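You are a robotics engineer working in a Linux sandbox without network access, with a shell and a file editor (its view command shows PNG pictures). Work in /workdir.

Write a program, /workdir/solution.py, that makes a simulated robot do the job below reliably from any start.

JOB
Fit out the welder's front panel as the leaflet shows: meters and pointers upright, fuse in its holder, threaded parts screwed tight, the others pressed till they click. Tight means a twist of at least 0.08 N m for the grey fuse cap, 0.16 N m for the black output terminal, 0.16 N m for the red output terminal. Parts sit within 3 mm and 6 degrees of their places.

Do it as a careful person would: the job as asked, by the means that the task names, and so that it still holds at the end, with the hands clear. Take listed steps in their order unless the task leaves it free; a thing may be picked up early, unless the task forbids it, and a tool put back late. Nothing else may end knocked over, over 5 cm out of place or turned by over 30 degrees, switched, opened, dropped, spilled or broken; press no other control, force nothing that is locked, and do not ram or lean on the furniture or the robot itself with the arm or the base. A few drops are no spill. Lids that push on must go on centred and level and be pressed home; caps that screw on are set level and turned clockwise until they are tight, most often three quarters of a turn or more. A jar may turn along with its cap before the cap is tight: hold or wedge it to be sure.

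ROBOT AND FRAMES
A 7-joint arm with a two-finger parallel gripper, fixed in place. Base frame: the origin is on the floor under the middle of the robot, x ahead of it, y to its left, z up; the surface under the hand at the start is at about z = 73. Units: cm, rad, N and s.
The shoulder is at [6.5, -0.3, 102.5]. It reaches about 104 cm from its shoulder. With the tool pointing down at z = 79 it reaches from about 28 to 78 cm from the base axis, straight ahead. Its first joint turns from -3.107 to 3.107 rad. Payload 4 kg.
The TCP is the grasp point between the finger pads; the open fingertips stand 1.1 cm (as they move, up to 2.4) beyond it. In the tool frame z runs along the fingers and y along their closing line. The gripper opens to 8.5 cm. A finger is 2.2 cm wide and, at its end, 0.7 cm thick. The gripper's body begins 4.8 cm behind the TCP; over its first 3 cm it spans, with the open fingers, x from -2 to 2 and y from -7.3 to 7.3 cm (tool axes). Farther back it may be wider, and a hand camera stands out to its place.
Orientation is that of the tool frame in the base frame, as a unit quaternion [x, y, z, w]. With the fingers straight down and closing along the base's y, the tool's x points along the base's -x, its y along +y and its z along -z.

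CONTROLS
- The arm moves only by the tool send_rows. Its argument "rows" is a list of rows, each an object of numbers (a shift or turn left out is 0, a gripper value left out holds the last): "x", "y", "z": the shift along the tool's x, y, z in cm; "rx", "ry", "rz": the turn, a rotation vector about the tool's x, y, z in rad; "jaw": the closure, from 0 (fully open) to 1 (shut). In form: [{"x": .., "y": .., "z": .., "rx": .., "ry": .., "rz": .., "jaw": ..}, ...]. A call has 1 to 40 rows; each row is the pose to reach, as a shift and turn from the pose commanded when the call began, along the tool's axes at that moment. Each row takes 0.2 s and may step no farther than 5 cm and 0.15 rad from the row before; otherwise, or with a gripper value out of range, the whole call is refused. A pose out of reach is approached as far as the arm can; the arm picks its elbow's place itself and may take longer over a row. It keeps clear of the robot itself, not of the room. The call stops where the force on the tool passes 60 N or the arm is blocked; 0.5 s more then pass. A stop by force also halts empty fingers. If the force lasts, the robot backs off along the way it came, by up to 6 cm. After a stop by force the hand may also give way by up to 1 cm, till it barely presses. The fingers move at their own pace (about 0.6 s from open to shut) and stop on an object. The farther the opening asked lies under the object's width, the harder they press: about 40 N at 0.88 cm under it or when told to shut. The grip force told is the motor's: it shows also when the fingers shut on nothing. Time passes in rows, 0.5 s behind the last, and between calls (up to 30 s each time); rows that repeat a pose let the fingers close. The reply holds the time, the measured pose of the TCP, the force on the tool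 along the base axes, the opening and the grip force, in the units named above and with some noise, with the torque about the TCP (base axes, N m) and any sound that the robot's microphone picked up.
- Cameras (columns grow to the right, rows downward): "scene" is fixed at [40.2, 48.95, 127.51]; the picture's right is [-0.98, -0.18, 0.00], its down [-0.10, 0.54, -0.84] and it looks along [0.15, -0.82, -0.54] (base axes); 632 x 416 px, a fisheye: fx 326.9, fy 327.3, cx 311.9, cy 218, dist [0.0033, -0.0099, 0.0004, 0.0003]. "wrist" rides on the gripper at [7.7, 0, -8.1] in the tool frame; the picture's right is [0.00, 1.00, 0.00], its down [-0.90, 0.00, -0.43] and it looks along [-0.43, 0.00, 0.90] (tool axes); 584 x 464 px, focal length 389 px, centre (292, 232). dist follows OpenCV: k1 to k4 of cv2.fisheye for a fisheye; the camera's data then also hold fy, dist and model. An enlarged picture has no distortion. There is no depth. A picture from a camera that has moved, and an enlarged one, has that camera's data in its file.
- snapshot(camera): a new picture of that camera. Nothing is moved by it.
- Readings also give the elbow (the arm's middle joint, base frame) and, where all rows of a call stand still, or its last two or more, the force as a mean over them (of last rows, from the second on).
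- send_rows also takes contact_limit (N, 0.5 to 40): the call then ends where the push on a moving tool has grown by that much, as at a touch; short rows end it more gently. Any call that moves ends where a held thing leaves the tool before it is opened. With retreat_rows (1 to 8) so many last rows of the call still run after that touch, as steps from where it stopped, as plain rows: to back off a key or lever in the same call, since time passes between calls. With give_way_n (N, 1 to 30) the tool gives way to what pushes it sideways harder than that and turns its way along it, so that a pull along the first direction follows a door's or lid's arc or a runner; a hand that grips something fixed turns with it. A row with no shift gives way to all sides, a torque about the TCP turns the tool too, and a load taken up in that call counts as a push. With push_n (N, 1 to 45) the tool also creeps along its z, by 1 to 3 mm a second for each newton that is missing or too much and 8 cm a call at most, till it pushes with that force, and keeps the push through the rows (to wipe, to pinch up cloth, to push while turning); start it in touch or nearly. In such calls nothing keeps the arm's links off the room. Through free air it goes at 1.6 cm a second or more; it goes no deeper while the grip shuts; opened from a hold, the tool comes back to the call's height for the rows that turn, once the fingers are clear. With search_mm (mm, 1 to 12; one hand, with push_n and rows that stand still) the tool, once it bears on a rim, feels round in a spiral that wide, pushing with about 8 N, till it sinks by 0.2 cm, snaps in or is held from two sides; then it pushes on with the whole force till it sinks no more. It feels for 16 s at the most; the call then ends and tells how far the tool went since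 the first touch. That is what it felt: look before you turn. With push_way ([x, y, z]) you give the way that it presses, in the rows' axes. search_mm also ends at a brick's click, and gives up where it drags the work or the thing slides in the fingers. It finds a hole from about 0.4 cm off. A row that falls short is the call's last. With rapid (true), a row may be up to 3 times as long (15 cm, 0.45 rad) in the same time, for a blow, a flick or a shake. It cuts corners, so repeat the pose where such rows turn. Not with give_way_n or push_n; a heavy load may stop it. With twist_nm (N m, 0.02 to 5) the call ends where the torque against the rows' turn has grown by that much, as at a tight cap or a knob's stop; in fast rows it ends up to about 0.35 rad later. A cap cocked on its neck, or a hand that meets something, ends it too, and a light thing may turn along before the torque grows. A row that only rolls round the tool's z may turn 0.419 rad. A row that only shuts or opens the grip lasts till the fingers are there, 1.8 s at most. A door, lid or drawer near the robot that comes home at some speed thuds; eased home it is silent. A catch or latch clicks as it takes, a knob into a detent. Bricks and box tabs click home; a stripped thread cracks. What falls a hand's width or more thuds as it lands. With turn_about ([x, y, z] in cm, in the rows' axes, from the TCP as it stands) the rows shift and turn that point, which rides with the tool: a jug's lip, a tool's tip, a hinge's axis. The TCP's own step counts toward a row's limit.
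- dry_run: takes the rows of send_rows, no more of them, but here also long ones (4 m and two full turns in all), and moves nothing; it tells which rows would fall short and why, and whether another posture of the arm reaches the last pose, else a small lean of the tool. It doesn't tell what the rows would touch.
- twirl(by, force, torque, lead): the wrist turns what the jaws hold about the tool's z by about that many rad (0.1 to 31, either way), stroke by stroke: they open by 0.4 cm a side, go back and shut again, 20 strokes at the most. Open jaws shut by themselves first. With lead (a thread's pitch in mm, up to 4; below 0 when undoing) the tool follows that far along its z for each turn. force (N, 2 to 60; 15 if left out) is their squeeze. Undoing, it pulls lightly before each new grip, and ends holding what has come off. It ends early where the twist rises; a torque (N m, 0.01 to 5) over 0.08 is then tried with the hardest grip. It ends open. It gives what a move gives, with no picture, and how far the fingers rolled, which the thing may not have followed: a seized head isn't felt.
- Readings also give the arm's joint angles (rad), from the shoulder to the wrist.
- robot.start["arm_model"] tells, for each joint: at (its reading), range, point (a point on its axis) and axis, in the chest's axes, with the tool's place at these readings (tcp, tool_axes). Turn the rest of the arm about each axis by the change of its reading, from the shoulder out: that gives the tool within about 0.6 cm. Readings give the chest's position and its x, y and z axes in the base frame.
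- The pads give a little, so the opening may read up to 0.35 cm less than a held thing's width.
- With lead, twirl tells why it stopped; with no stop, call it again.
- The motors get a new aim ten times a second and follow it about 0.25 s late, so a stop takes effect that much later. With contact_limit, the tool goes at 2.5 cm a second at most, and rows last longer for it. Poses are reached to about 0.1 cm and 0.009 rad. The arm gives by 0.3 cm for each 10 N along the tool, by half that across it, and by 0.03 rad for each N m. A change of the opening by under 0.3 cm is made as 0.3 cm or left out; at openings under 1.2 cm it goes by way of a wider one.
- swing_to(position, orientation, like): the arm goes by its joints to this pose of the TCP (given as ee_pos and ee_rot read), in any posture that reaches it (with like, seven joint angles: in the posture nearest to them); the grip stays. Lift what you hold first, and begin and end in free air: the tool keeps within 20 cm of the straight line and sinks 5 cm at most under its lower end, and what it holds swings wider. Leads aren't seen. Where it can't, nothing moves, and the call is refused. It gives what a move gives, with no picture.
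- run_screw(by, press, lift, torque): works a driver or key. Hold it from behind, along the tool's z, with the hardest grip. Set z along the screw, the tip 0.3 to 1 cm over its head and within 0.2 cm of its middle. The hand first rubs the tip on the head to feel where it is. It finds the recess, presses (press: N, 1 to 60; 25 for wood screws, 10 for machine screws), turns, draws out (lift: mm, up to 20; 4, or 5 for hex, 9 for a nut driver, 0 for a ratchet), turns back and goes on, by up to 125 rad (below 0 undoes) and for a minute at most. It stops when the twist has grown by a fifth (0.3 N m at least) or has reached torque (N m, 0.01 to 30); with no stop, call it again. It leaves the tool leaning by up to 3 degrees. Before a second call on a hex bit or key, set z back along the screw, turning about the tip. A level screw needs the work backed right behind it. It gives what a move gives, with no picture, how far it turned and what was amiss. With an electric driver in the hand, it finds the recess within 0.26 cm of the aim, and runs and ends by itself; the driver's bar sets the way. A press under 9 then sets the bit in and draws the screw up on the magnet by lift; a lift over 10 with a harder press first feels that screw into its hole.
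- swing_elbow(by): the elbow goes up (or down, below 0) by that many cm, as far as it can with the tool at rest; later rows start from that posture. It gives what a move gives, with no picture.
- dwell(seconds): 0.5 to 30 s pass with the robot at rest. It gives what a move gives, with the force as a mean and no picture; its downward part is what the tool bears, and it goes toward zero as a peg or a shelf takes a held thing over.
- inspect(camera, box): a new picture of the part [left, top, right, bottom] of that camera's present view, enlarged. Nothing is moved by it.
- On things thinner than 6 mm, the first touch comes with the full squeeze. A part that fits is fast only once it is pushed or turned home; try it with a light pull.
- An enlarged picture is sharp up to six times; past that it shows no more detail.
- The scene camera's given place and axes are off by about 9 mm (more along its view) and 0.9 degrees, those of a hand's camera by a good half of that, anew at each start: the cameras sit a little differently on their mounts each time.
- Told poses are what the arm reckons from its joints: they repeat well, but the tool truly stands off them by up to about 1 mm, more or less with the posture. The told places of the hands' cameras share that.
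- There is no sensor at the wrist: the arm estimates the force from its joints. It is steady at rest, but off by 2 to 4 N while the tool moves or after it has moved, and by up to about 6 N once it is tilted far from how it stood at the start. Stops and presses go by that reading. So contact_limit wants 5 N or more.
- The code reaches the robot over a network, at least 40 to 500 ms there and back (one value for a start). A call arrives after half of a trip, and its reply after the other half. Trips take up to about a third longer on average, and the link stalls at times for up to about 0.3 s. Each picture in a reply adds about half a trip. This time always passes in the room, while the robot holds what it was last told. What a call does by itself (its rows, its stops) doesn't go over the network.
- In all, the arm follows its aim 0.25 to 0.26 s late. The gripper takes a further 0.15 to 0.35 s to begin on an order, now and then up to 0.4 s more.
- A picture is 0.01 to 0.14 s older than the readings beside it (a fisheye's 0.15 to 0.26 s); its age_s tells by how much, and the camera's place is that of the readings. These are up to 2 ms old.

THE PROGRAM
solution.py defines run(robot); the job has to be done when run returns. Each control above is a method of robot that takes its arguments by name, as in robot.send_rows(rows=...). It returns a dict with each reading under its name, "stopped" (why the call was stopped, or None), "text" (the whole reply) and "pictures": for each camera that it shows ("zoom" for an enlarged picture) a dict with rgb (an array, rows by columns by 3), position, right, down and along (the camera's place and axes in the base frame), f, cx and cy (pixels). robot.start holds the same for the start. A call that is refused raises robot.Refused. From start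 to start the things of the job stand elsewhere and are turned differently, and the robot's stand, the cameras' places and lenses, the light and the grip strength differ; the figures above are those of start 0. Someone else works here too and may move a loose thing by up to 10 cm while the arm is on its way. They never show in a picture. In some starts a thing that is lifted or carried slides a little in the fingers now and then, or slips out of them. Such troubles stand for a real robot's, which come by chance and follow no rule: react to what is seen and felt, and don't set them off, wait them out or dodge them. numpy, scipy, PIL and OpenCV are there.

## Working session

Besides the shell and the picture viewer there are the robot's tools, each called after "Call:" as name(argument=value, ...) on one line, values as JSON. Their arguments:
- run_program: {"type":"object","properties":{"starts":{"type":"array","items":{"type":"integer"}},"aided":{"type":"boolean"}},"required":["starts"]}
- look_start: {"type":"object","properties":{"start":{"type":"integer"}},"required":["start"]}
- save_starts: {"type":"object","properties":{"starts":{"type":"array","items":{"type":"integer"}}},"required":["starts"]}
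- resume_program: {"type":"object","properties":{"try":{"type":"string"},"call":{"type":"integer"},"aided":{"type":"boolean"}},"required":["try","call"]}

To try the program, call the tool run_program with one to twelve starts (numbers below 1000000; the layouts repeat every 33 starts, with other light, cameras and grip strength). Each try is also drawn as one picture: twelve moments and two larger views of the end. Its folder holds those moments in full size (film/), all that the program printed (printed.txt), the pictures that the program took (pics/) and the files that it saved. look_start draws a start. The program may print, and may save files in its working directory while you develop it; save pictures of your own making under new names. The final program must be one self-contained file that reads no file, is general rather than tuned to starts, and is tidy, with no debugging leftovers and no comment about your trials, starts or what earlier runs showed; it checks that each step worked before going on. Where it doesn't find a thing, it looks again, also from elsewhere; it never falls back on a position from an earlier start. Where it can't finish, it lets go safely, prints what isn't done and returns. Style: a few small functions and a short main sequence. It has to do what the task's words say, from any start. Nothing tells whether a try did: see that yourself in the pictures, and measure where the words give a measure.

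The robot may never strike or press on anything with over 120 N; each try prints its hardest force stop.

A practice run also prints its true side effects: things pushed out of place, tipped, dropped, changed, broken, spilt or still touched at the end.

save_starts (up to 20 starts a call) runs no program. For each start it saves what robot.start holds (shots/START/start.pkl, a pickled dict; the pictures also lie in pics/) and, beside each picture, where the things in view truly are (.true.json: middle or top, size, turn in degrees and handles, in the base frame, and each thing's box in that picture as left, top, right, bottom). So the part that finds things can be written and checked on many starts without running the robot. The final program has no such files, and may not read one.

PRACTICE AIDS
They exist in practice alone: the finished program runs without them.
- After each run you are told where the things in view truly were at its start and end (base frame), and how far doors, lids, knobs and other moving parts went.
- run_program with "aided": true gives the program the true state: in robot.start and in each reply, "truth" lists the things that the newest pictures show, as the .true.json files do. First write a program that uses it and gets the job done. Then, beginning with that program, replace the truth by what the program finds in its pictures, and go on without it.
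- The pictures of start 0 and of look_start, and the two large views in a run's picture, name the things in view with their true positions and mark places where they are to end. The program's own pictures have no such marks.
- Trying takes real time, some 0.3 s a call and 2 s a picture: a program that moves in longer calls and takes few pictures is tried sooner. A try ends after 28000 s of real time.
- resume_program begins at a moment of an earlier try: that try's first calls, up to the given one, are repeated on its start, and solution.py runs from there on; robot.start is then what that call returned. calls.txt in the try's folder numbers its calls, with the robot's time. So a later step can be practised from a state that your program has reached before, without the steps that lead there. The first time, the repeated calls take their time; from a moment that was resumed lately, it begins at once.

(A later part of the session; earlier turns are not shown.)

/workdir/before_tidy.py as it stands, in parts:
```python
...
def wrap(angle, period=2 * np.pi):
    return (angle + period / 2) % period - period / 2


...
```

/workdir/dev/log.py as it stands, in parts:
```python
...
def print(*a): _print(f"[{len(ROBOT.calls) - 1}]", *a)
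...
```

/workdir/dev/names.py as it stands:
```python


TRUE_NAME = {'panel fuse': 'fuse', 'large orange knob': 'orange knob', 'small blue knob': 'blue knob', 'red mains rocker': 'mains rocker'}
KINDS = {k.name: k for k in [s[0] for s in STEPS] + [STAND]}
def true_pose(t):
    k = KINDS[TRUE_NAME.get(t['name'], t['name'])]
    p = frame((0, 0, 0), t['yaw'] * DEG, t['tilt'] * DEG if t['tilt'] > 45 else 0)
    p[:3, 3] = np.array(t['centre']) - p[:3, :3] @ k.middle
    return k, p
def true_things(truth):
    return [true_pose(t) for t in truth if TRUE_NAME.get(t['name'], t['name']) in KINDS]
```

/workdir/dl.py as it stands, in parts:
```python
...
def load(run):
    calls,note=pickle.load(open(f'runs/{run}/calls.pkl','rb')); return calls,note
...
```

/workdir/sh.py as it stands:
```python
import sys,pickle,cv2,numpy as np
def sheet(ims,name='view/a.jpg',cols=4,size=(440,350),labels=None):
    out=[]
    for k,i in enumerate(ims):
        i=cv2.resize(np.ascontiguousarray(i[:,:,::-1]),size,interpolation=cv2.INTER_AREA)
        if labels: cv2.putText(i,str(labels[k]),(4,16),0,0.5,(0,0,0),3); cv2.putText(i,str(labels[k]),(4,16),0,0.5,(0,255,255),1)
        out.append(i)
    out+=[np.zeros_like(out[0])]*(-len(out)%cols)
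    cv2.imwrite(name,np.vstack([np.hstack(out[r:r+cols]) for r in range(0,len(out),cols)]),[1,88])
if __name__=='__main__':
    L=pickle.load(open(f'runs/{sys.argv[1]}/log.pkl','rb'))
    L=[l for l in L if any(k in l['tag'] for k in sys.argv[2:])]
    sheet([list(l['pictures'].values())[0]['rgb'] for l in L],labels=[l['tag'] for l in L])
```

```bash
cd /workdir && export OMP_NUM_THREADS=1 && python3 - <<'E'
from dl import *
import collections
calls,note=load('028_start102')
print([(i,c[3].split('|')[0]) for i,c in enumerate(calls) if c[0]=='twirl'])
st=collections.defaultdict(list)
for d in sorted(glob.glob('runs/02[5689]*_start*')):
    calls,note=load(d[5:])
    for name in('grey fuse cap','black output terminal','red output terminal'):
        ks=[i for i,c in enumerate(calls) if c[0]=='twirl' and c[3].startswith(name)]
        if not ks: continue
        y=lambda i:[t['yaw'] for t in calls[i][2]['truth'] if t['name']==name]
        a,b,c=y(ks[0]-1),y(ks[-1]),y(ks[-1]+2)
        if a and b and c: st[name[-8:]].append((round(wrap((b[0]-a[0])*DEG)/DEG),round(wrap((c[0]-b[0])*DEG)/DEG)))
for n,v in st.items(): print(n,sorted(collections.Counter(v).items()))
E
cat > solution.py <<'E'
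import numpy as np
from scipy.spatial.transform import Rotation
def run(robot):
    def show(tag, r):
        T=[t for t in r.get('truth',[]) if np.linalg.norm(np.subtract(t['centre'][:2],r['ee_pos'][:2]))<1.5]
        R=Rotation.from_quat(r['ee_rot']).as_matrix()
        print(tag, round(np.degrees(np.arctan2(R[1,1],R[0,1])),1), r['moment'][2], (r['stopped'] or '')[:45], [l for l in r['text'].split('\n') if 'heard' in l], [(t['centre'][2],t['yaw']) for t in T])
    robot.snapshot(camera='wrist')
    show('shut', robot.send_rows(rows=[{'jaw':1}]))
    for k in range(7): show('undo', robot.send_rows(rows=[{'rz':-0.02}]*4))
    for k in range(10): show('tighten', robot.send_rows(rows=[{'rz':0.02}]*4))
E
```

```text
[(78, 'grey fuse cap'), (98, 'black output terminal'), (99, 'black output terminal'), (119, 'red output terminal'), (120, 'red output terminal')]
fuse cap [((-42, 0), 1), ((0, 0), 2), ((1, 0), 14), ((2, 0), 11), ((3, 0), 8), ((4, 0), 5), ((5, 0), 1)]
terminal [((0, 0), 20), ((1, 0), 32), ((2, 0), 15), ((3, 0), 13), ((4, 0), 1)]
```

Call:
resume_program(try="028_start102", call=78, aided=true)

```text
start 102: the program ran to its end; ended at 246 s after 19 calls; force stops 0; side effects: panel fuse cap is still touched; picture: runs/033_start102/film.png
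truly, at the start (base frame, cm): panel fuse middle [68.7, -31.1, 74.9], turned 2.0 degrees; square ammeter middle [75.8, -23.1, 74.5], turned 36.0 degrees; round voltmeter middle [28.6, -48.9, 74.5], turned 67.0 degrees; green pilot light middle [39.2, -56.3, 74.1], turned -176.0 degrees; yellow pilot light middle [75.3, -6.6, 74.1], turned -57.0 degrees; red pilot light middle [66.6, -7.0, 74.1], turned -113.0 degrees; large orange knob middle [39.2, -44.7, 74.0], turned -36.0 degrees; small blue knob middle [29.9, -22.6, 74.0], turned -23.0 degrees; small blue knob middle [23.6, -29.7, 74.0], turned -160.0 degrees; red mains rocker middle [72.6, -14.2, 74.5], turned 76.0 degrees; remote receptacle middle [63.3, -14.0, 74.3], turned -27.0 degrees; grey fuse cap middle [19.0, -33.7, 74.3], turned 95.0 degrees; black output terminal middle [35.8, -12.2, 74.6], turned -178.0 degrees; red output terminal middle [29.7, -38.0, 74.6], turned 67.0 degrees; fuse stand middle [52.7, -6.7, 73.8], turned -135.0 degrees
truly, at the end (base frame, cm): square ammeter middle [75.8, -23.1, 74.5], turned 36.0 degrees; round voltmeter middle [28.6, -48.9, 74.5], turned 67.0 degrees; green pilot light middle [39.2, -56.3, 74.1], turned -176.0 degrees; yellow pilot light middle [75.3, -6.6, 74.1], turned -57.0 degrees; red pilot light middle [66.6, -7.0, 74.1], turned -113.0 degrees; large orange knob middle [39.2, -44.7, 74.0], turned -36.0 degrees; small blue knob middle [29.9, -22.6, 74.0], turned -23.0 degrees; small blue knob middle [23.6, -29.7, 74.0], turned -160.0 degrees; red mains rocker middle [72.6, -14.2, 74.5], turned 76.0 degrees; remote receptacle middle [63.3, -14.0, 74.3], turned -27.0 degrees; grey fuse cap middle [43.6, -25.9, 78.3], turned 95.0 degrees; black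 output terminal middle [35.8, -12.2, 74.6], turned -178.0 degrees; red output terminal middle [29.7, -38.0, 74.6], turned 67.0 degrees; panel leaflet middle [64.6, -59.1, 86.3], turned -134.0 degrees
shut 175.9 0.01  [] [(77.3, 2.0), (78.3, 98.0)]
undo 176.8 -0.13  [] [(77.3, 2.0), (78.3, 99.0)]
undo 178.1 -0.1  [] [(77.3, 2.0), (78.3, 100.0)]
undo 179.2 -0.04  [] [(77.3, 2.0), (78.3, 101.0)]
undo -179.8 -0.09  [] [(77.3, 2.0), (78.3, 102.0)]
undo -178.5 -0.03  [] [(77.3, 2.0), (78.3, 103.0)]
undo -177.1 0.11  [] [(77.3, 2.0), (78.3, 105.0)]
undo -176.4 0.07  [] [(77.3, 2.0), (78.3, 106.0)]
tighten -176.9 0.3  [] [(77.3, 2.0), (78.3, 105.0)]
tighten -178.2 0.25  [] [(77.3, 2.0), (78.3, 104.0)]
tighten -179.1 0.24  [] [(77.3, 2.0), (78.3, 103.0)]
tighten 179.7 0.22  [] [(77.3, 2.0), (78.3, 102.0)]
tighten 178.5 0.2  [] [(77.3, 2.0), (78.3, 101.0)]
tighten 177.1 0.22  [] [(77.3, 2.0), (78.3, 99.0)]
tighten 176.4 0.24  [] [(77.3, 2.0), (78.3, 99.0)]
tighten 175.1 0.2  [] [(77.3, 2.0), (78.3, 97.0)]
tighten 173.8 0.03  [] [(77.3, 2.0), (78.3, 96.0)]
tighten 172.8 0.1  [] [(77.3, 2.0), (78.3, 95.0)]
```

```bash
cd /workdir && export OMP_NUM_THREADS=1 && python3 - <<'E'
from dl import *
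for d in sorted(glob.glob('runs/02[5689]*_start*')):
    calls,note=load(d[5:]); name='grey fuse cap'
    ks=[i for i,c in enumerate(calls) if c[0]=='twirl' and c[3].startswith(name)]
    y=lambda i:[(t['yaw'],t['centre'][2]) for t in calls[i][2]['truth'] if t['name']==name]
    a,b=y(ks[0]-1),y(ks[-1])
    dd=round(wrap((b[0][0]-a[0][0])*DEG)/DEG)
    if dd<0 or dd>=4: print(d,ks,dd,[y(i) for i in range(ks[0]-5,ks[-1]+1)],[l for k in ks for l in calls[k][2]['text'].split('\n') if 'rolled' in l or 'strokes' in l])
E
```

```text
runs/025_start16 [80] 4 [[(8.0, 78.7)], [(8.0, 78.7)], [(8.0, 78.7)], [(8.0, 78.7)], [(8.0, 78.7)], [(12.0, 78.3)]] ['fingers rolled: 12.252', 'strokes: 6']
runs/025_start28 [67] 5 [[(-136.0, 78.7)], [(-136.0, 78.7)], [(-136.0, 78.7)], [(-136.0, 78.7)], [(-136.0, 78.7)], [(-131.0, 78.3)]] ['fingers rolled: 12.217', 'strokes: 6']
runs/028_start105 [68] 4 [[(107.0, 78.7)], [(106.0, 78.7)], [(106.0, 78.7)], [(106.0, 78.7)], [(106.0, 78.7)], [(110.0, 78.3)]] ['fingers rolled: 11.903', 'strokes: 6']
runs/028_start107 [69] 4 [[(-27.0, 78.7)], [(-27.0, 78.7)], [(-27.0, 78.7)], [(-27.0, 78.7)], [(-27.0, 78.7)], [(-23.0, 78.3)]] ['fingers rolled: 12.374', 'strokes: 6']
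runs/028_start108 [68] 4 [[(-178.0, 78.7)], [(-178.0, 78.7)], [(-178.0, 78.7)], [(-178.0, 78.7)], [(-178.0, 78.7)], [(-174.0, 78.3)]] ['fingers rolled: 12.357', 'strokes: 6']
runs/029_start113 [68] 4 [[(-2.0, 78.7)], [(-2.0, 78.7)], [(-2.0, 78.7)], [(-2.0, 78.7)], [(-2.0, 78.7)], [(2.0, 78.3)]] ['fingers rolled: 12.374', 'strokes: 6']
runs/029_start119 [67] -42 [[(-176.0, 78.7)], [(-176.0, 78.7)], [(-176.0, 78.7)], [(-176.0, 78.7)], [(-176.0, 78.7)], [(142.0, 78.3)]] ['fingers rolled: 13.265', 'strokes: 6']
```

```bash
cd /workdir
cat > solution.py <<'E'
import numpy as np
from scipy.spatial.transform import Rotation
def run(robot):
    def show(tag, r):
        T=[t for t in r.get('truth',[]) if 'cap' in t['name']]
        R=Rotation.from_quat(r['ee_rot']).as_matrix()
        print(tag, round(np.degrees(np.arctan2(R[1,1],R[0,1])),1), r['moment'][2], (r['stopped'] or '')[:40], [l for l in r['text'].split('\n') if 'heard' in l or 'rolled' in l], [(t['centre'][2],t['yaw']) for t in T])
    def turn(tag, step, n, nm):
        show(f'{tag} {nm}', robot.send_rows(rows=[{'rz':step*i} for i in range(1,n+1)], twist_nm=nm))
    robot.snapshot(camera='wrist')
    show('shut', robot.send_rows(rows=[{'jaw':1}]))
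    turn('undo', -0.01, 15, 0.06)
    turn('undo', -0.01, 15, 0.06)
    for nm in (0.06, 0.06, 0.1, 0.16, 0.16, 0.24):
        turn('tighten', 0.015, 38, nm)
    turn('undo', -0.01, 15, 0.06)
    turn('undo', -0.01, 15, 0.06)
    turn('undo', -0.01, 15, 0.06)
    for _ in range(2): show('twirl', robot.twirl(by=3, force=20, torque=0.16, lead=2))
E
```

```text
(no output)
```

Call:
resume_program(try="028_start102", call=78, aided=true)

```text
start 102: the program ran to its end; ended at 257 s after 15 calls; force stops 0; side effects: none; picture: runs/034_start102/film.png
truly, at the start (base frame, cm): panel fuse middle [68.7, -31.1, 74.9], turned 2.0 degrees; square ammeter middle [75.8, -23.1, 74.5], turned 36.0 degrees; round voltmeter middle [28.6, -48.9, 74.5], turned 67.0 degrees; green pilot light middle [39.2, -56.3, 74.1], turned -176.0 degrees; yellow pilot light middle [75.3, -6.6, 74.1], turned -57.0 degrees; red pilot light middle [66.6, -7.0, 74.1], turned -113.0 degrees; large orange knob middle [39.2, -44.7, 74.0], turned -36.0 degrees; small blue knob middle [29.9, -22.6, 74.0], turned -23.0 degrees; small blue knob middle [23.6, -29.7, 74.0], turned -160.0 degrees; red mains rocker middle [72.6, -14.2, 74.5], turned 76.0 degrees; remote receptacle middle [63.3, -14.0, 74.3], turned -27.0 degrees; grey fuse cap middle [19.0, -33.7, 74.3], turned 95.0 degrees; black output terminal middle [35.8, -12.2, 74.6], turned -178.0 degrees; red output terminal middle [29.7, -38.0, 74.6], turned 67.0 degrees; fuse stand middle [52.7, -6.7, 73.8], turned -135.0 degrees
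truly, at the end (base frame, cm): square ammeter middle [75.8, -23.1, 74.5], turned 36.0 degrees; round voltmeter middle [28.6, -48.9, 74.5], turned 67.0 degrees; green pilot light middle [39.2, -56.3, 74.1], turned -176.0 degrees; yellow pilot light middle [75.3, -6.6, 74.1], turned -57.0 degrees; red pilot light middle [66.6, -7.0, 74.1], turned -113.0 degrees; large orange knob middle [39.2, -44.7, 74.0], turned -36.0 degrees; small blue knob middle [29.9, -22.6, 74.0], turned -23.0 degrees; small blue knob middle [23.6, -29.7, 74.0], turned -160.0 degrees; red mains rocker middle [72.6, -14.2, 74.5], turned 76.0 degrees; remote receptacle middle [63.3, -14.0, 74.3], turned -27.0 degrees; grey fuse cap middle [43.6, -25.9, 78.3], turned 96.0 degrees; black output terminal middle [35.8, -12.2, 74.6], turned -178.0 degrees; red output terminal middle [29.7, -38.0, 74.6], turned 67.0 degrees; panel leaflet middle [64.6, -59.1, 86.3], turned -134.0 degrees
shut 176.0 0.02  [] [(78.3, 98.0)]
undo 0.06 176.4 0.1 stopped in row 3: the torque grew by the [] [(78.3, 98.0)]
undo 0.06 176.8 0.02 stopped in row 3: the torque grew by the [] [(78.3, 99.0)]
tighten 0.06 176.4 -0.13 stopped in row 2: the torque grew by the [] [(78.3, 98.0)]
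tighten 0.06 176.1 -0.11 stopped in row 3: the torque grew by the [] [(78.3, 98.0)]
tighten 0.1 174.4 0.02 stopped in row 3: the torque grew by the [] [(78.3, 96.0)]
tighten 0.16 173.4 -0.08 stopped in row 3: the torque grew by the [] [(78.3, 96.0)]
tighten 0.16 172.5 0.0 stopped in row 3: the torque grew by the [] [(78.3, 95.0)]
tighten 0.24 172.0 0.02 stopped in row 3: the torque grew by the [] [(78.3, 95.0)]
undo 0.06 172.3 0.07 stopped in row 3: the torque grew by the [] [(78.3, 95.0)]
undo 0.06 172.7 0.05 stopped in row 3: the torque grew by the [] [(78.3, 96.0)]
undo 0.06 173.1 0.01 stopped in row 3: the torque grew by the [] [(78.3, 96.0)]
twirl 165.0 -0.03 the twist at the wrist rose to the torqu ['fingers rolled: 0.035'] [(78.3, 98.0)]
twirl 156.0 0.0 the twist at the wrist rose to the torqu ['fingers rolled: 0.035'] [(78.3, 96.0)]
```

```bash
cd /workdir && ls && cat build.sh && cat src/i_work.py
```

```text
__pycache__
a.log
b.log
ba.py
before_tidy.py
build.sh
col.pkl
dev
dl.py
e.py
ed.py
explib.py
fix1.npy
hard.pkl
ims.pkl
lab.py
pan.py
pan0.pkl
pics
q.py
q1.log
q1.pkl
q2.log
q2.pkl
q3.log
q3.pkl
res0.pkl
res1.pkl
runs
seeds.pkl
sh.py
sheet.py
shots
side.py
slides.py
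sol_017.py
sol_019.py
sol_025.py
solution.py
src
src_bak6
src_bak7
start0
t1.py
t10.py
t11.py
t12.py
t13.py
t14.py
t15.py
t16.py
t17.py
t18.py
t19.py
t2.py
t20.py
t21.py
t22.py
t23.py
t24.py
t25.py
t26.py
t27.py
t28.py
t29.py
t3.py
t30.py
t31.py
t32.py
t33.py
t34.py
t35.py
t36.py
t37.py
t38.py
t39.py
t4.py
t40.py
t41.py
t42.py
t43.py
t43.sh
t44.py
t45.py
t46.py
t47.py
t48.py
t49.py
t5.py
t50.py
t51.py
t52.py
t6.py
t7.py
t8.py
t9.py
tr.py
tumbled.pkl
view
vis.py
#!/bin/bash
# build.sh [dev modules...]  : src/*.py + dev/NAME.py ... -> solution.py
cd /workdir; cat src/*_*.py > solution.py; for m in "$@"; do cat dev/$m.py >> solution.py; done
python3 -m py_compile solution.py && wc -l solution.py


# ---------------------------------------------------------------- handling

SQUEEZE = 0.35      # how far under a part's width the jaws are set to carry it
SUNK = 0.4          # a part that stands less than this over its seat is in its hole


class Setback(Exception):
    """A step did not work and has to be begun again."""


class Missing(Exception):
    """A thing was not found from anywhere."""


def check_hold(arm):
    """Makes sure that the part is still held; if not, opens the jaws so that it cannot be dragged along."""
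    if arm.reply["stopped"] or not arm.grips:
        arm.wait()
    if not arm.grips or arm.gap < 0.5 * arm.width:
        arm.set_gap(arm.width + 0.8)
        arm.part.forget(arm.pose[:3])
        arm.part.dropped, arm.part = True, None
        raise Setback("it slipped out of the fingers")


def go(arm, *goals, **options):
    arrived = arm.move(*goals, **options)
    if arm.part:
        check_hold(arm)
    return arrived


def travel(arm, bench, goal):
    """Takes the hand, open or with its part, to the goal by a clear way."""
    points = hand_points(round(arm.gap, 1) if arm.part else WIDEST)
    if arm.part:
        points = np.vstack([points, apply(arm.hold, arm.part.kind.corners)])
    else:
        arm.relax()
    way = choose_way(bench.relief(arm.part), arm.pose, goal, points)
    if way is None or not (go(arm, *way, step=2.8) if arm.part else arm.move(*way, gap=WIDEST)):
        raise Setback("the hand did not get through")


def lift(arm):
    """Raises the held part to the height at which it is carried."""
    arm.part.in_place = False
    low = apply(arm.tool @ arm.hold, arm.part.kind.corners)[:, 2].min()
    go(arm, raised(arm.pose, max(BENCH_Z + CARRY_RISE - low, 0.1)), step=2.5)


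def let_go(arm, spare):
    """Opens the jaws a little and draws them back along the fingers."""
    if spare:
        arm.set_gap(arm.gap + spare)
    if arm.part:
        arm.part.pose, arm.part = arm.tool @ arm.hold, None
    arm.move(hover(arm.pose))


def search(arm, bench, part):
    """Looks over the bench and the panel, first round the place where the part was last known."""
    home = fitting_targets(part, bench.panel)[0]
    near = [part.last + offset for offset in ([0, 0, 0], [0, 15, 0], [0, -15, 0])] if part.lost else []
    for distance, turn in ((32, 0), (44, 1.2), (28, -1.2)):
        for target in near + survey_targets(bench.panel) + [home[:3, 3]]:
            try:
                travel(arm, bench, lookout(target, distance, turn))
            except Setback:
                continue
            view = arm.look()
            bench.update(view)
            may_be_home = part.lost and not part.distrust(apply(home, part.kind.middle))
            if may_be_home and bench.shows_in_place(view, part, home):
                part.pose, part.in_place = frame(0.3 * UP) @ home, True
            if part.lost:
                bench.discover(view, bench.panel[2, 3], [part])
            if part.pose is not None:
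                return
        part.last, part.misses = home[:3, 3] if part.last is None else part.last, part.misses[:1]
    raise Missing(f"the {part.kind.name} is nowhere to be seen")


def make_room(arm, bench, part):
    """Moves a loose neighbour that keeps the fingers from the part."""
    loose = [other for other in bench.parts if other is not part and other.pose is not None and not other.in_place]
    for other in sorted(loose, key=lambda other: np.linalg.norm(other.centre - part.centre))[:3]:
        if (choose_grip(bench.relief(part, other), bench.panel, part, arm.pose)
                and choose_grip(bench.relief(other), bench.panel, other, arm.pose)):
            take(arm, bench, other)
            return set_down(arm, bench)
    part.miss()
    raise Setback("there is no room for the fingers")


def aim_at(arm, bench, part):
    """Brings the hand over the part, till a fresh look confirms the grip."""
    aimed = None
    for attempt in range(8):
        if part.pose is None:
            search(arm, bench, part)
            aimed = None
        grip = choose_grip(bench.relief(part), bench.panel, part, arm.pose)
        if grip is None:
            make_room(arm, bench, part)
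            aimed = None
            continue
        part.pose = grip.taken
        if aimed and np.linalg.norm((hover(grip.pose) - arm.pose) * [1, 1, 1, 4, 20]) < 2.5:
            return grip
        if aimed and attempt > 1:
            part.tried.append(aimed.pose)
        travel(arm, bench, hover(grip.pose))
        bench.update(arm.look())
        aimed = grip
    raise Setback("it does not stay in view")


def pinch(arm, width):
    """Closes the jaws gently on something of about this width; tells whether they hold it."""
    for gap in np.arange(width - SQUEEZE, 0.55 * width, -SQUEEZE):
        arm.set_gap(gap)
        if arm.reply["gripper_force"] > 12 and arm.gap - gap > 0.6 * SQUEEZE:
            return True
    return False


def take(arm, bench, part):
    """Closes the fingers on the part."""
    grip = aim_at(arm, bench, part)
    arm.move(hover(grip.pose), backed_off(grip.pose, 5), gap=grip.gap)
    arm.move(grip.pose, contact_limit=7)
    part.doubted = not (part.in_place or part.doubted or bench.still_there(arm.look(), part))
    if part.doubted:
        raise Setback("it does not show between the fingers")
    part.tried.append(grip.pose)
    if np.linalg.norm(arm.pose[:3] - grip.pose[:3]) > 0.4:
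        raise Setback("the fingers met something")
    held = pinch(arm, grip.width)
    other_width = held and grip.end_tilt is None and abs(arm.gap - grip.width) > 0.6
    part.misread = lean(part.pose) if other_width and part.dropped else -1.0
    if other_width or not held:
        arm.set_gap(grip.gap)
        part.miss()
        raise Setback("the jaws did not close on it")
    part.moves += grip.only_moves
    arm.part, arm.width, arm.end_tilt = part, arm.gap, grip.end_tilt
    arm.hold = inverse(arm.tool) @ part.pose
    arm.hold[1, 3] -= apply(arm.hold, part.kind.hold * UP)[1]


def set_down(arm, bench):
    """Sets the held part down on a free spot, upright if the grip allows it."""
    part = arm.part
    lift(arm)
    tilt, upright = arm.end_tilt or 0.0, np.arctan2(arm.hold[0, 2], -arm.hold[2, 2])
    if abs(arm.hold[1, 2]) < 0.3 and abs(upright - tilt) < 0.8:
        tilt = np.clip(upright, *TILT_RANGE)
    pose = choose_rest(bench.relief(part), bench.panel, bench.spots(part), arm, tilt)
    if pose is None:
        raise Setback("there is no free spot for it")
    travel(arm, bench, raised(pose, 4))
    go(arm, raised(pose, 1.8))
    go(arm, raised(pose, -1.2), step=0.25, contact_limit=5)
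    let_go(arm, 1.6)
    part.pose = resting(part.kind, part.pose, BENCH_Z)


# ---------------------------------------------------------------- fitting

def line_up(arm, bench):
    """Holds the part over its place, as it sits in the fingers; returns the tool pose that brings it home."""
    part = arm.part
    lift(arm)
    for looked in (False, True):
        if looked:
            arm.hold = see_held(arm.look(), bench.odds, part.kind, arm.hold)
        target = choose_fitting(bench.relief(part), bench.panel, part, arm.hold, arm.width, arm.pose)[1]
        if target is None or abs(holding(arm.hold, target)[4] - part.tilt) > 6 * DEG:
            raise Setback("it sits badly in the fingers")
        home = holding(arm.hold, target)
        travel(arm, bench, raised(home, CARRY_RISE - PANEL_RISE - part.kind.seat))
    return home


def is_fast(arm):
    """Tries the held part with a light pull."""
    start = arm.pose
    go(arm, raised(start, 1.2), step=0.1, contact_limit=6)
    return arm.pose[2] - start[2] < 0.3


def click_in(arm, home, search_mm, force):
    """Presses the held part home; tells whether its catch has taken."""
    arm.set_gap(0)
    clicked = arm.press(force, search_mm=search_mm)
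    if not clicked:
        # A part that went straight in has had only the light push of the search.
        clicked = arm.pose[2] < home[2] + SUNK and arm.press(force)
        arm.press(1)
    check_hold(arm)
    if clicked or (arm.pose[2] < home[2] + SUNK and is_fast(arm)):
        return True
    arm.set_gap(arm.width - SQUEEZE)
    return False


def ease_in(arm, home, search_mm):
    """Lowers the held part into its holder or onto the start of its thread; tells whether it got there."""
    level = home[2] + arm.part.kind.thread + SUNK
    go(arm, raised(home, -0.2), step=0.2, contact_limit=6)
    if arm.pose[2] > level:
        arm.press(8, search_mm=search_mm)
        check_hold(arm)
    return arm.pose[2] < level


def insert(arm, bench):
    """Brings the held part into its place, feeling wider and pressing harder at each try."""
    kind = arm.part.kind
    for search_mm, harder in ((3, 0), (5, 5), (5, 8)):
        home = line_up(arm, bench)
        go(arm, raised(home, kind.entry - kind.seat + 0.3), contact_limit=7)
        if click_in(arm, home, search_mm, kind.click + harder) if kind.click else ease_in(arm, home, search_mm):
            return
    raise Setback("it does not go in")


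def screw_tight(arm, kind, target):
    """Turns the part that stands on its thread till it is tight."""
    over = tool_pose(apply(target, (kind.thread + kind.hold + tip_length(arm.width) - PAD_DEPTH) * UP), arm.pose[3])
    arm.set_gap(arm.width + 1.8)
    for _ in range(2):
        arm.move(over)
    for _ in range(3):
        text = arm.note(arm.robot.twirl(by=22, force=20, torque=2 * kind.tight, lead=2))["text"]
        if "twist at the wrist rose" in text:
            return
    raise Setback("it does not get tight")


def fit(arm, bench, part):
    """Fits one part; one that lies badly goes by way of a free spot on the bench."""
    take(arm, bench, part)
    fast = part.in_place and is_fast(arm)
    if arm.end_tilt is not None and not fast:
        set_down(arm, bench)
        return
    if not fast:
        insert(arm, bench)
    target = min(fitting_targets(part, bench.panel), key=lambda t: np.linalg.norm(t - arm.tool @ arm.hold))
    arm.part, part.pose, part.in_place = None, target, True
    if part.kind.tight:
        screw_tight(arm, part.kind, target)
    let_go(arm, 0 if part.kind.tight else 0.8)
    view = arm.look()
    bench.update(view)
    if not (fast or bench.shows_in_place(view, part, target)):
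        part.forget(part.centre)
        raise Setback("it does not show in its place")
    part.fitted = True


def recover(arm, bench):
    """Gets the hand empty and clear, in its natural posture."""
    if arm.part:
        try:
            set_down(arm, bench)
        except Setback:
            if arm.part:
                arm.move(raised(arm.pose, BENCH_Z - arm.pose[2]), contact_limit=5)
    if arm.part or hand_at(arm.pose, arm.gap)[:, 2].min() < BENCH_Z + CARRY_RISE:
        let_go(arm, 1.0 if arm.part or arm.grips else 0)
    arm.straighten()
```

```bash
cd /workdir && cat src/a_head.py src/b_arm.py src/j_main.py
```

```text
"""Fits out the welder's front panel in the order of its leaflet.

Lengths are in cm and angles in radians. A tool pose is (x, y, z, yaw, tilt): yaw is the
heading of the tool's x (the camera's side), and a positive tilt leans the fingers that way.
A part's own frame has its foot at the origin, z along its axis and y along its pointer.
"""
from contextlib import suppress
from dataclasses import dataclass, field, replace
from functools import lru_cache
from itertools import product

import cv2
import numpy as np
from scipy.fft import irfft2, next_fast_len, rfft2
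from scipy.ndimage import gaussian_filter
from scipy.optimize import least_squares
from scipy.spatial.transform import Rotation
from scipy.stats import theilslopes

UP = np.array([0.0, 0.0, 1.0])
DEG = np.pi / 180


def wrap(angle, period=2 * np.pi):
    return (angle + period / 2) % period - period / 2


def unit(v):
    return v / np.maximum(np.linalg.norm(v, axis=-1, keepdims=True), 1e-9)


def heading(v):
    return np.arctan2(v[1], v[0])


def rotation(vector):
    return cv2.Rodrigues(np.asarray(vector, float))[0]


def frame(origin=(0, 0, 0), yaw=0.0, pitch=0.0, spin=0.0):
    """The 4x4 pose that is turned about z, then y, then z again."""
    pose = np.eye(4)
    pose[:3, :3] = rotation(yaw * UP) @ rotation([0, pitch, 0]) @ rotation(spin * UP)
    pose[:3, 3] = origin
    return pose


def nudged(pose, change):
    """The pose after a shift and a turn (six numbers) along its own axes."""
    step = frame(change[:3])
    step[:3, :3] = rotation(change[3:6])
    return pose @ step


def apply(pose, points):
    return np.asarray(points, float) @ pose[:3, :3].T + pose[:3, 3]


inverse = np.linalg.inv


# ---------------------------------------------------------------- the arm

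SHOULDER = np.array([6.0, 0.0, 102.5])
UPPER_ARM, FOREARM, HAND = 42.1, 31.4, 30.95
CAMERA = np.array([7.7, 0.0, -8.1])
CAMERA_LEAN = 25.5 * DEG
WIDEST = 8.5


def tool_frame(pose):
    return frame(pose[:3], pose[3], np.pi - pose[4], np.pi)


def bearing(point):
    return heading(np.asarray(point[:2]) - SHOULDER[:2])


def radius(point):
    return np.linalg.norm(np.asarray(point[:2]) - SHOULDER[:2])


def around(way, r, z):
    return np.r_[SHOULDER[:2] + r * np.array([np.cos(way), np.sin(way)]), z]


def raised(pose, height):
    return pose + np.r_[height * UP, 0, 0]


def tip_length(gap):
    """How far the fingertips stand beyond the TCP at this opening."""
    return min(np.sqrt(5.71 ** 2 - (gap / 2 - 0.49) ** 2) - 3.25, 2.4)


def tool_pose(point, yaw, tilt=0.0):
    """A pose whose yaw lies within half a turn of the wrist's middle."""
    return np.r_[point[:3], bearing(point) + wrap(yaw - bearing(point)), tilt]


def between(start, end, step=4.0):
    """Poses from start to end, each within one row's step of the last."""
    change = end - start
    count = max(np.linalg.norm(change[:3]) / step, np.abs(change[3:]).sum() / 0.13, 1)
    return np.linspace(start, end, int(np.ceil(count)) + 1)[1:]


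class Arm:
    """Moves the tool, and keeps track of its commanded and its measured pose."""

    def __init__(self, robot):
        self.robot = robot
        self.camera_error = np.zeros(7)
        # What is held: the part, its pose in the tool, its width and the tilt at which it can be set down.
        self.part = self.hold = self.width = self.end_tilt = None
        self.note(robot.start)
        told = robot.start["pictures"]["wrist"]
        camera = frame(told["position"])
        camera[:3, :3] = Rotation.from_matrix(np.column_stack([told["right"], told["down"], told["along"]])).as_matrix()
        self.mount = inverse(self.tool) @ camera

    def note(self, reply, aimed=None):
        self.reply = reply
        self.gap, self.grips = reply["finger_gap"], reply["gripper_force"] > 4
        self.tool = frame(reply["ee_pos"])
        self.tool[:3, :3] = Rotation.from_quat(reply["ee_rot"]).as_matrix()
        self.aim = self.tool
        if aimed is not None and not reply["stopped"]:
            miss = inverse(aimed) @ self.tool
            if np.linalg.norm(miss[:3, 3]) < 0.5:
                self.aim = nudged(aimed, 0.25 * self.twist(miss))
        near = bearing(self.tool[:3, 3]) + reply["joint angles"][4] + reply["joint angles"][6]
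        yaw = near + wrap(heading(self.tool[:3, 1]) + np.pi / 2 - near)
        self.pose = np.r_[self.tool[:3, 3], yaw, np.arctan2(self.tool[2, 0], -self.tool[2, 2])]
        return reply

    @staticmethod
    def twist(pose):
        return np.r_[pose[:3, 3], Rotation.from_matrix(pose[:3, :3]).as_rotvec()]

    def follow(self, poses, gap=None, **options):
        """Runs through the poses; tells whether it got to the last."""
        for first in range(0, len(poses), 38):
            frames = [tool_frame(pose) for pose in poses[first:first + 38]]
            rows = [dict(zip(("x", "y", "z", "rx", "ry", "rz"), self.twist(inverse(self.aim) @ f).tolist()))
                    for f in frames]
            if gap is not None:
                rows[0]["jaw"] = 1 - min(gap / WIDEST, 1)
            if self.note(self.robot.send_rows(rows=rows, **options), frames[-1])["stopped"]:
                return False
        return np.linalg.norm(self.pose[:3] - poses[-1][:3]) < 0.6

    def move(self, *goals, step=4.0, **options):
        starts = (self.pose,) + goals[:-1]
        return self.follow(np.vstack([between(a, b, step) for a, b in zip(starts, goals)]), **options)

    def set_gap(self, gap):
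        for _ in range(3):
            if not self.note(self.robot.send_rows(rows=[{"jaw": 1 - min(gap / WIDEST, 1)}]), self.aim)["stopped"]:
                return

    def wait(self):
        self.note(self.robot.dwell(seconds=0.5), self.aim)

    def straighten(self):
        """Takes the empty hand high over the bench and swings the arm into its natural posture, if it finds a way."""
        first = bearing(self.pose)
        self.move(raised(self.pose, np.clip(102 - self.pose[2], 0, 15)))
        self.move(np.r_[around(first, 48, 108), self.pose[3], 0], gap=WIDEST)
        for way in (first, 0.6 * first, first - 0.4, first + 0.4):
            pose = tool_pose(around(way, 48, 108), way)
            turn = Rotation.from_matrix(tool_frame(pose)[:3, :3]).as_quat()
            with suppress(self.robot.Refused):
                return self.note(self.robot.swing_to(position=pose[:3].tolist(), orientation=turn.tolist(),
                                                     like=[float(way), 0.5, 0.0, 1.4, 0.0, 1.1, 0.0]))

    def relax(self):
        """Undoes a wrist that has flipped over or an elbow that has sunk."""
        if self.reply["joint angles"][5] < 0 or abs(self.reply["joint angles"][4]) > 2.2:
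            self.straighten()
        if abs(self.reply["joint angles"][2]) > 0.4:
            self.note(self.robot.swing_elbow(by=30), self.aim)

    def press(self, force, **options):
        """Pushes straight down with that force; tells whether a catch was heard."""
        rows = [{}] * (2 if "search_mm" in options else 12)
        reply = self.robot.send_rows(rows=rows, push_n=force, push_way=(-self.tool[2, :3]).tolist(), **options)
        return "snap" in self.note(reply)["text"]

    def look(self):
        picture = self.robot.snapshot(camera="wrist")["pictures"]["wrist"]
        return View({**picture, "tool": self.tool, "mount": self.mount, "gap": self.gap}, self.camera_error)


def viewpoint(target, distance, yaw, tilt=CAMERA_LEAN):
    """The tool pose from which the camera has the target in the middle of its picture."""
    along = np.array([-np.sin(CAMERA_LEAN), 0, np.cos(CAMERA_LEAN)])
    turn = tool_frame([0, 0, 0, yaw, tilt])[:3, :3]
    return tool_pose(target - turn @ (CAMERA + distance * along), yaw, tilt)


# ---------------------------------------------------------------- the job

def lookout(target, distance, turn=0.0):
    """A pose within reach from which the camera looks down on the target, or out to it."""
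    way = bearing(target)
    target = around(way, np.clip(radius(target), 42, 92), BENCH_Z)
    poses = [viewpoint(target, distance + extra, way + turn * (extra == 0), CAMERA_LEAN + extra * 0.06)
             for extra in range(9)]
    return next(filter(in_reach, poses), poses[-1])


def survey_targets(panel):
    """Points whose surroundings cover the bench round the panel."""
    spread = ((-0.75, 48), (-0.5, 76), (0.0, 70), (0.5, 76), (0.75, 48), (0.0, 44))
    return [around(bearing(panel[:3, 3]) + turn, r, BENCH_Z) for turn, r in spread]


def glimpses(arm):
    """Looks out over the bench from above, and yields the panel's rough pose each time it shows."""
    first = 0.55 * bearing(arm.pose)
    arm.straighten()
    for turn, r in ((0, 54), (1, 54), (2, 54), (1, 70), (0, 70), (-1, 70), (-2, 54), (-1, 54), (0, 42)):
        way = first + 0.6 * turn
        arm.move(np.r_[arm.pose[:2], 108, arm.pose[3:]], lookout(around(way, r, BENCH_Z), 46))
        found = find_panel(arm.look(), way + np.arange(-170, -10, 2) * DEG)
        if found:
            yield found[0]


def look_round(arm, panel):
    """Pictures of the bench round the panel, and of the panel from several sides."""
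    way, middle = bearing(panel[:3, 3]), apply(panel, [0, -1, 0])
    close = [viewpoint(middle, distance, way + turn * DEG, tilt * DEG)
             for turn, tilt, distance in ((-100, 0, 34), (0, 0, 30), (0, 25.5, 28), (100, 15, 32))]
    for pose in [lookout(target, 43) for target in survey_targets(panel)] + close:
        arm.move(pose)
        arm.wait()
        yield arm.look()


def survey(arm):
    """Finds the panel, corrects the camera on it and takes stock of the bench."""
    for panel in glimpses(arm):
        views, yaws = list(look_round(arm, panel)), heading(panel[:3, 0]) + np.array([-2, 0, 2]) * DEG
        sightings = [(view, *found) for view in views for found in [find_panel(view, yaws)] if found]
        if len(sightings) >= 4:
            arm.camera_error, panel = calibrate(sightings)
            return Bench(panel, [View(view.picture, arm.camera_error) for view in views])
    raise Missing("the panel is nowhere to be seen")


def work_on(arm, bench, part):
    """Tries till the part is fitted; tells whether it is."""
    for _ in range(20):
        try:
            fit(arm, bench, part)
        except (Setback, arm.robot.Refused) as setback:
            print(f"{part.kind.name}: {setback}")
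            recover(arm, bench)
        if part.fitted:
            return True
    return False


def run(robot):
    arm, done = Arm(robot), 0
    try:
        bench = survey(arm)
        while done < len(STEPS) and work_on(arm, bench, bench.parts[done]):
            done += 1
    except (Missing, robot.Refused) as trouble:
        print(trouble)
    if done < len(STEPS):
        print("Not fitted:", ", ".join(kind.name for kind, _, _ in STEPS[done:]))
```

```bash
cd /workdir; ls runs | tail -30; tail -60 solution.py
```

```text
027_start5
028_start102
028_start103
028_start104
028_start105
028_start106
028_start107
028_start108
028_start109
028_start110
028_start111
028_start128
028_start50
029_start104
029_start112
029_start113
029_start114
029_start117
029_start118
029_start119
029_start120
029_start121
029_start122
029_start123
029_start124
030_start102
031_start102
032_start102
033_start102
034_start102
import numpy as np
from scipy.spatial.transform import Rotation
def run(robot):
    def show(tag, r):
        T=[t for t in r.get('truth',[]) if 'cap' in t['name']]
        R=Rotation.from_quat(r['ee_rot']).as_matrix()
        print(tag, round(np.degrees(np.arctan2(R[1,1],R[0,1])),1), r['moment'][2], (r['stopped'] or '')[:40], [l for l in r['text'].split('\n') if 'heard' in l or 'rolled' in l], [(t['centre'][2],t['yaw']) for t in T])
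    def turn(tag, step, n, nm):
        show(f'{tag} {nm}', robot.send_rows(rows=[{'rz':step*i} for i in range(1,n+1)], twist_nm=nm))
    robot.snapshot(camera='wrist')
    show('shut', robot.send_rows(rows=[{'jaw':1}]))
    turn('undo', -0.01, 15, 0.06)
    turn('undo', -0.01, 15, 0.06)
    for nm in (0.06, 0.06, 0.1, 0.16, 0.16, 0.24):
        turn('tighten', 0.015, 38, nm)
    turn('undo', -0.01, 15, 0.06)
    turn('undo', -0.01, 15, 0.06)
    turn('undo', -0.01, 15, 0.06)
    for _ in range(2): show('twirl', robot.twirl(by=3, force=20, torque=0.16, lead=2))
```

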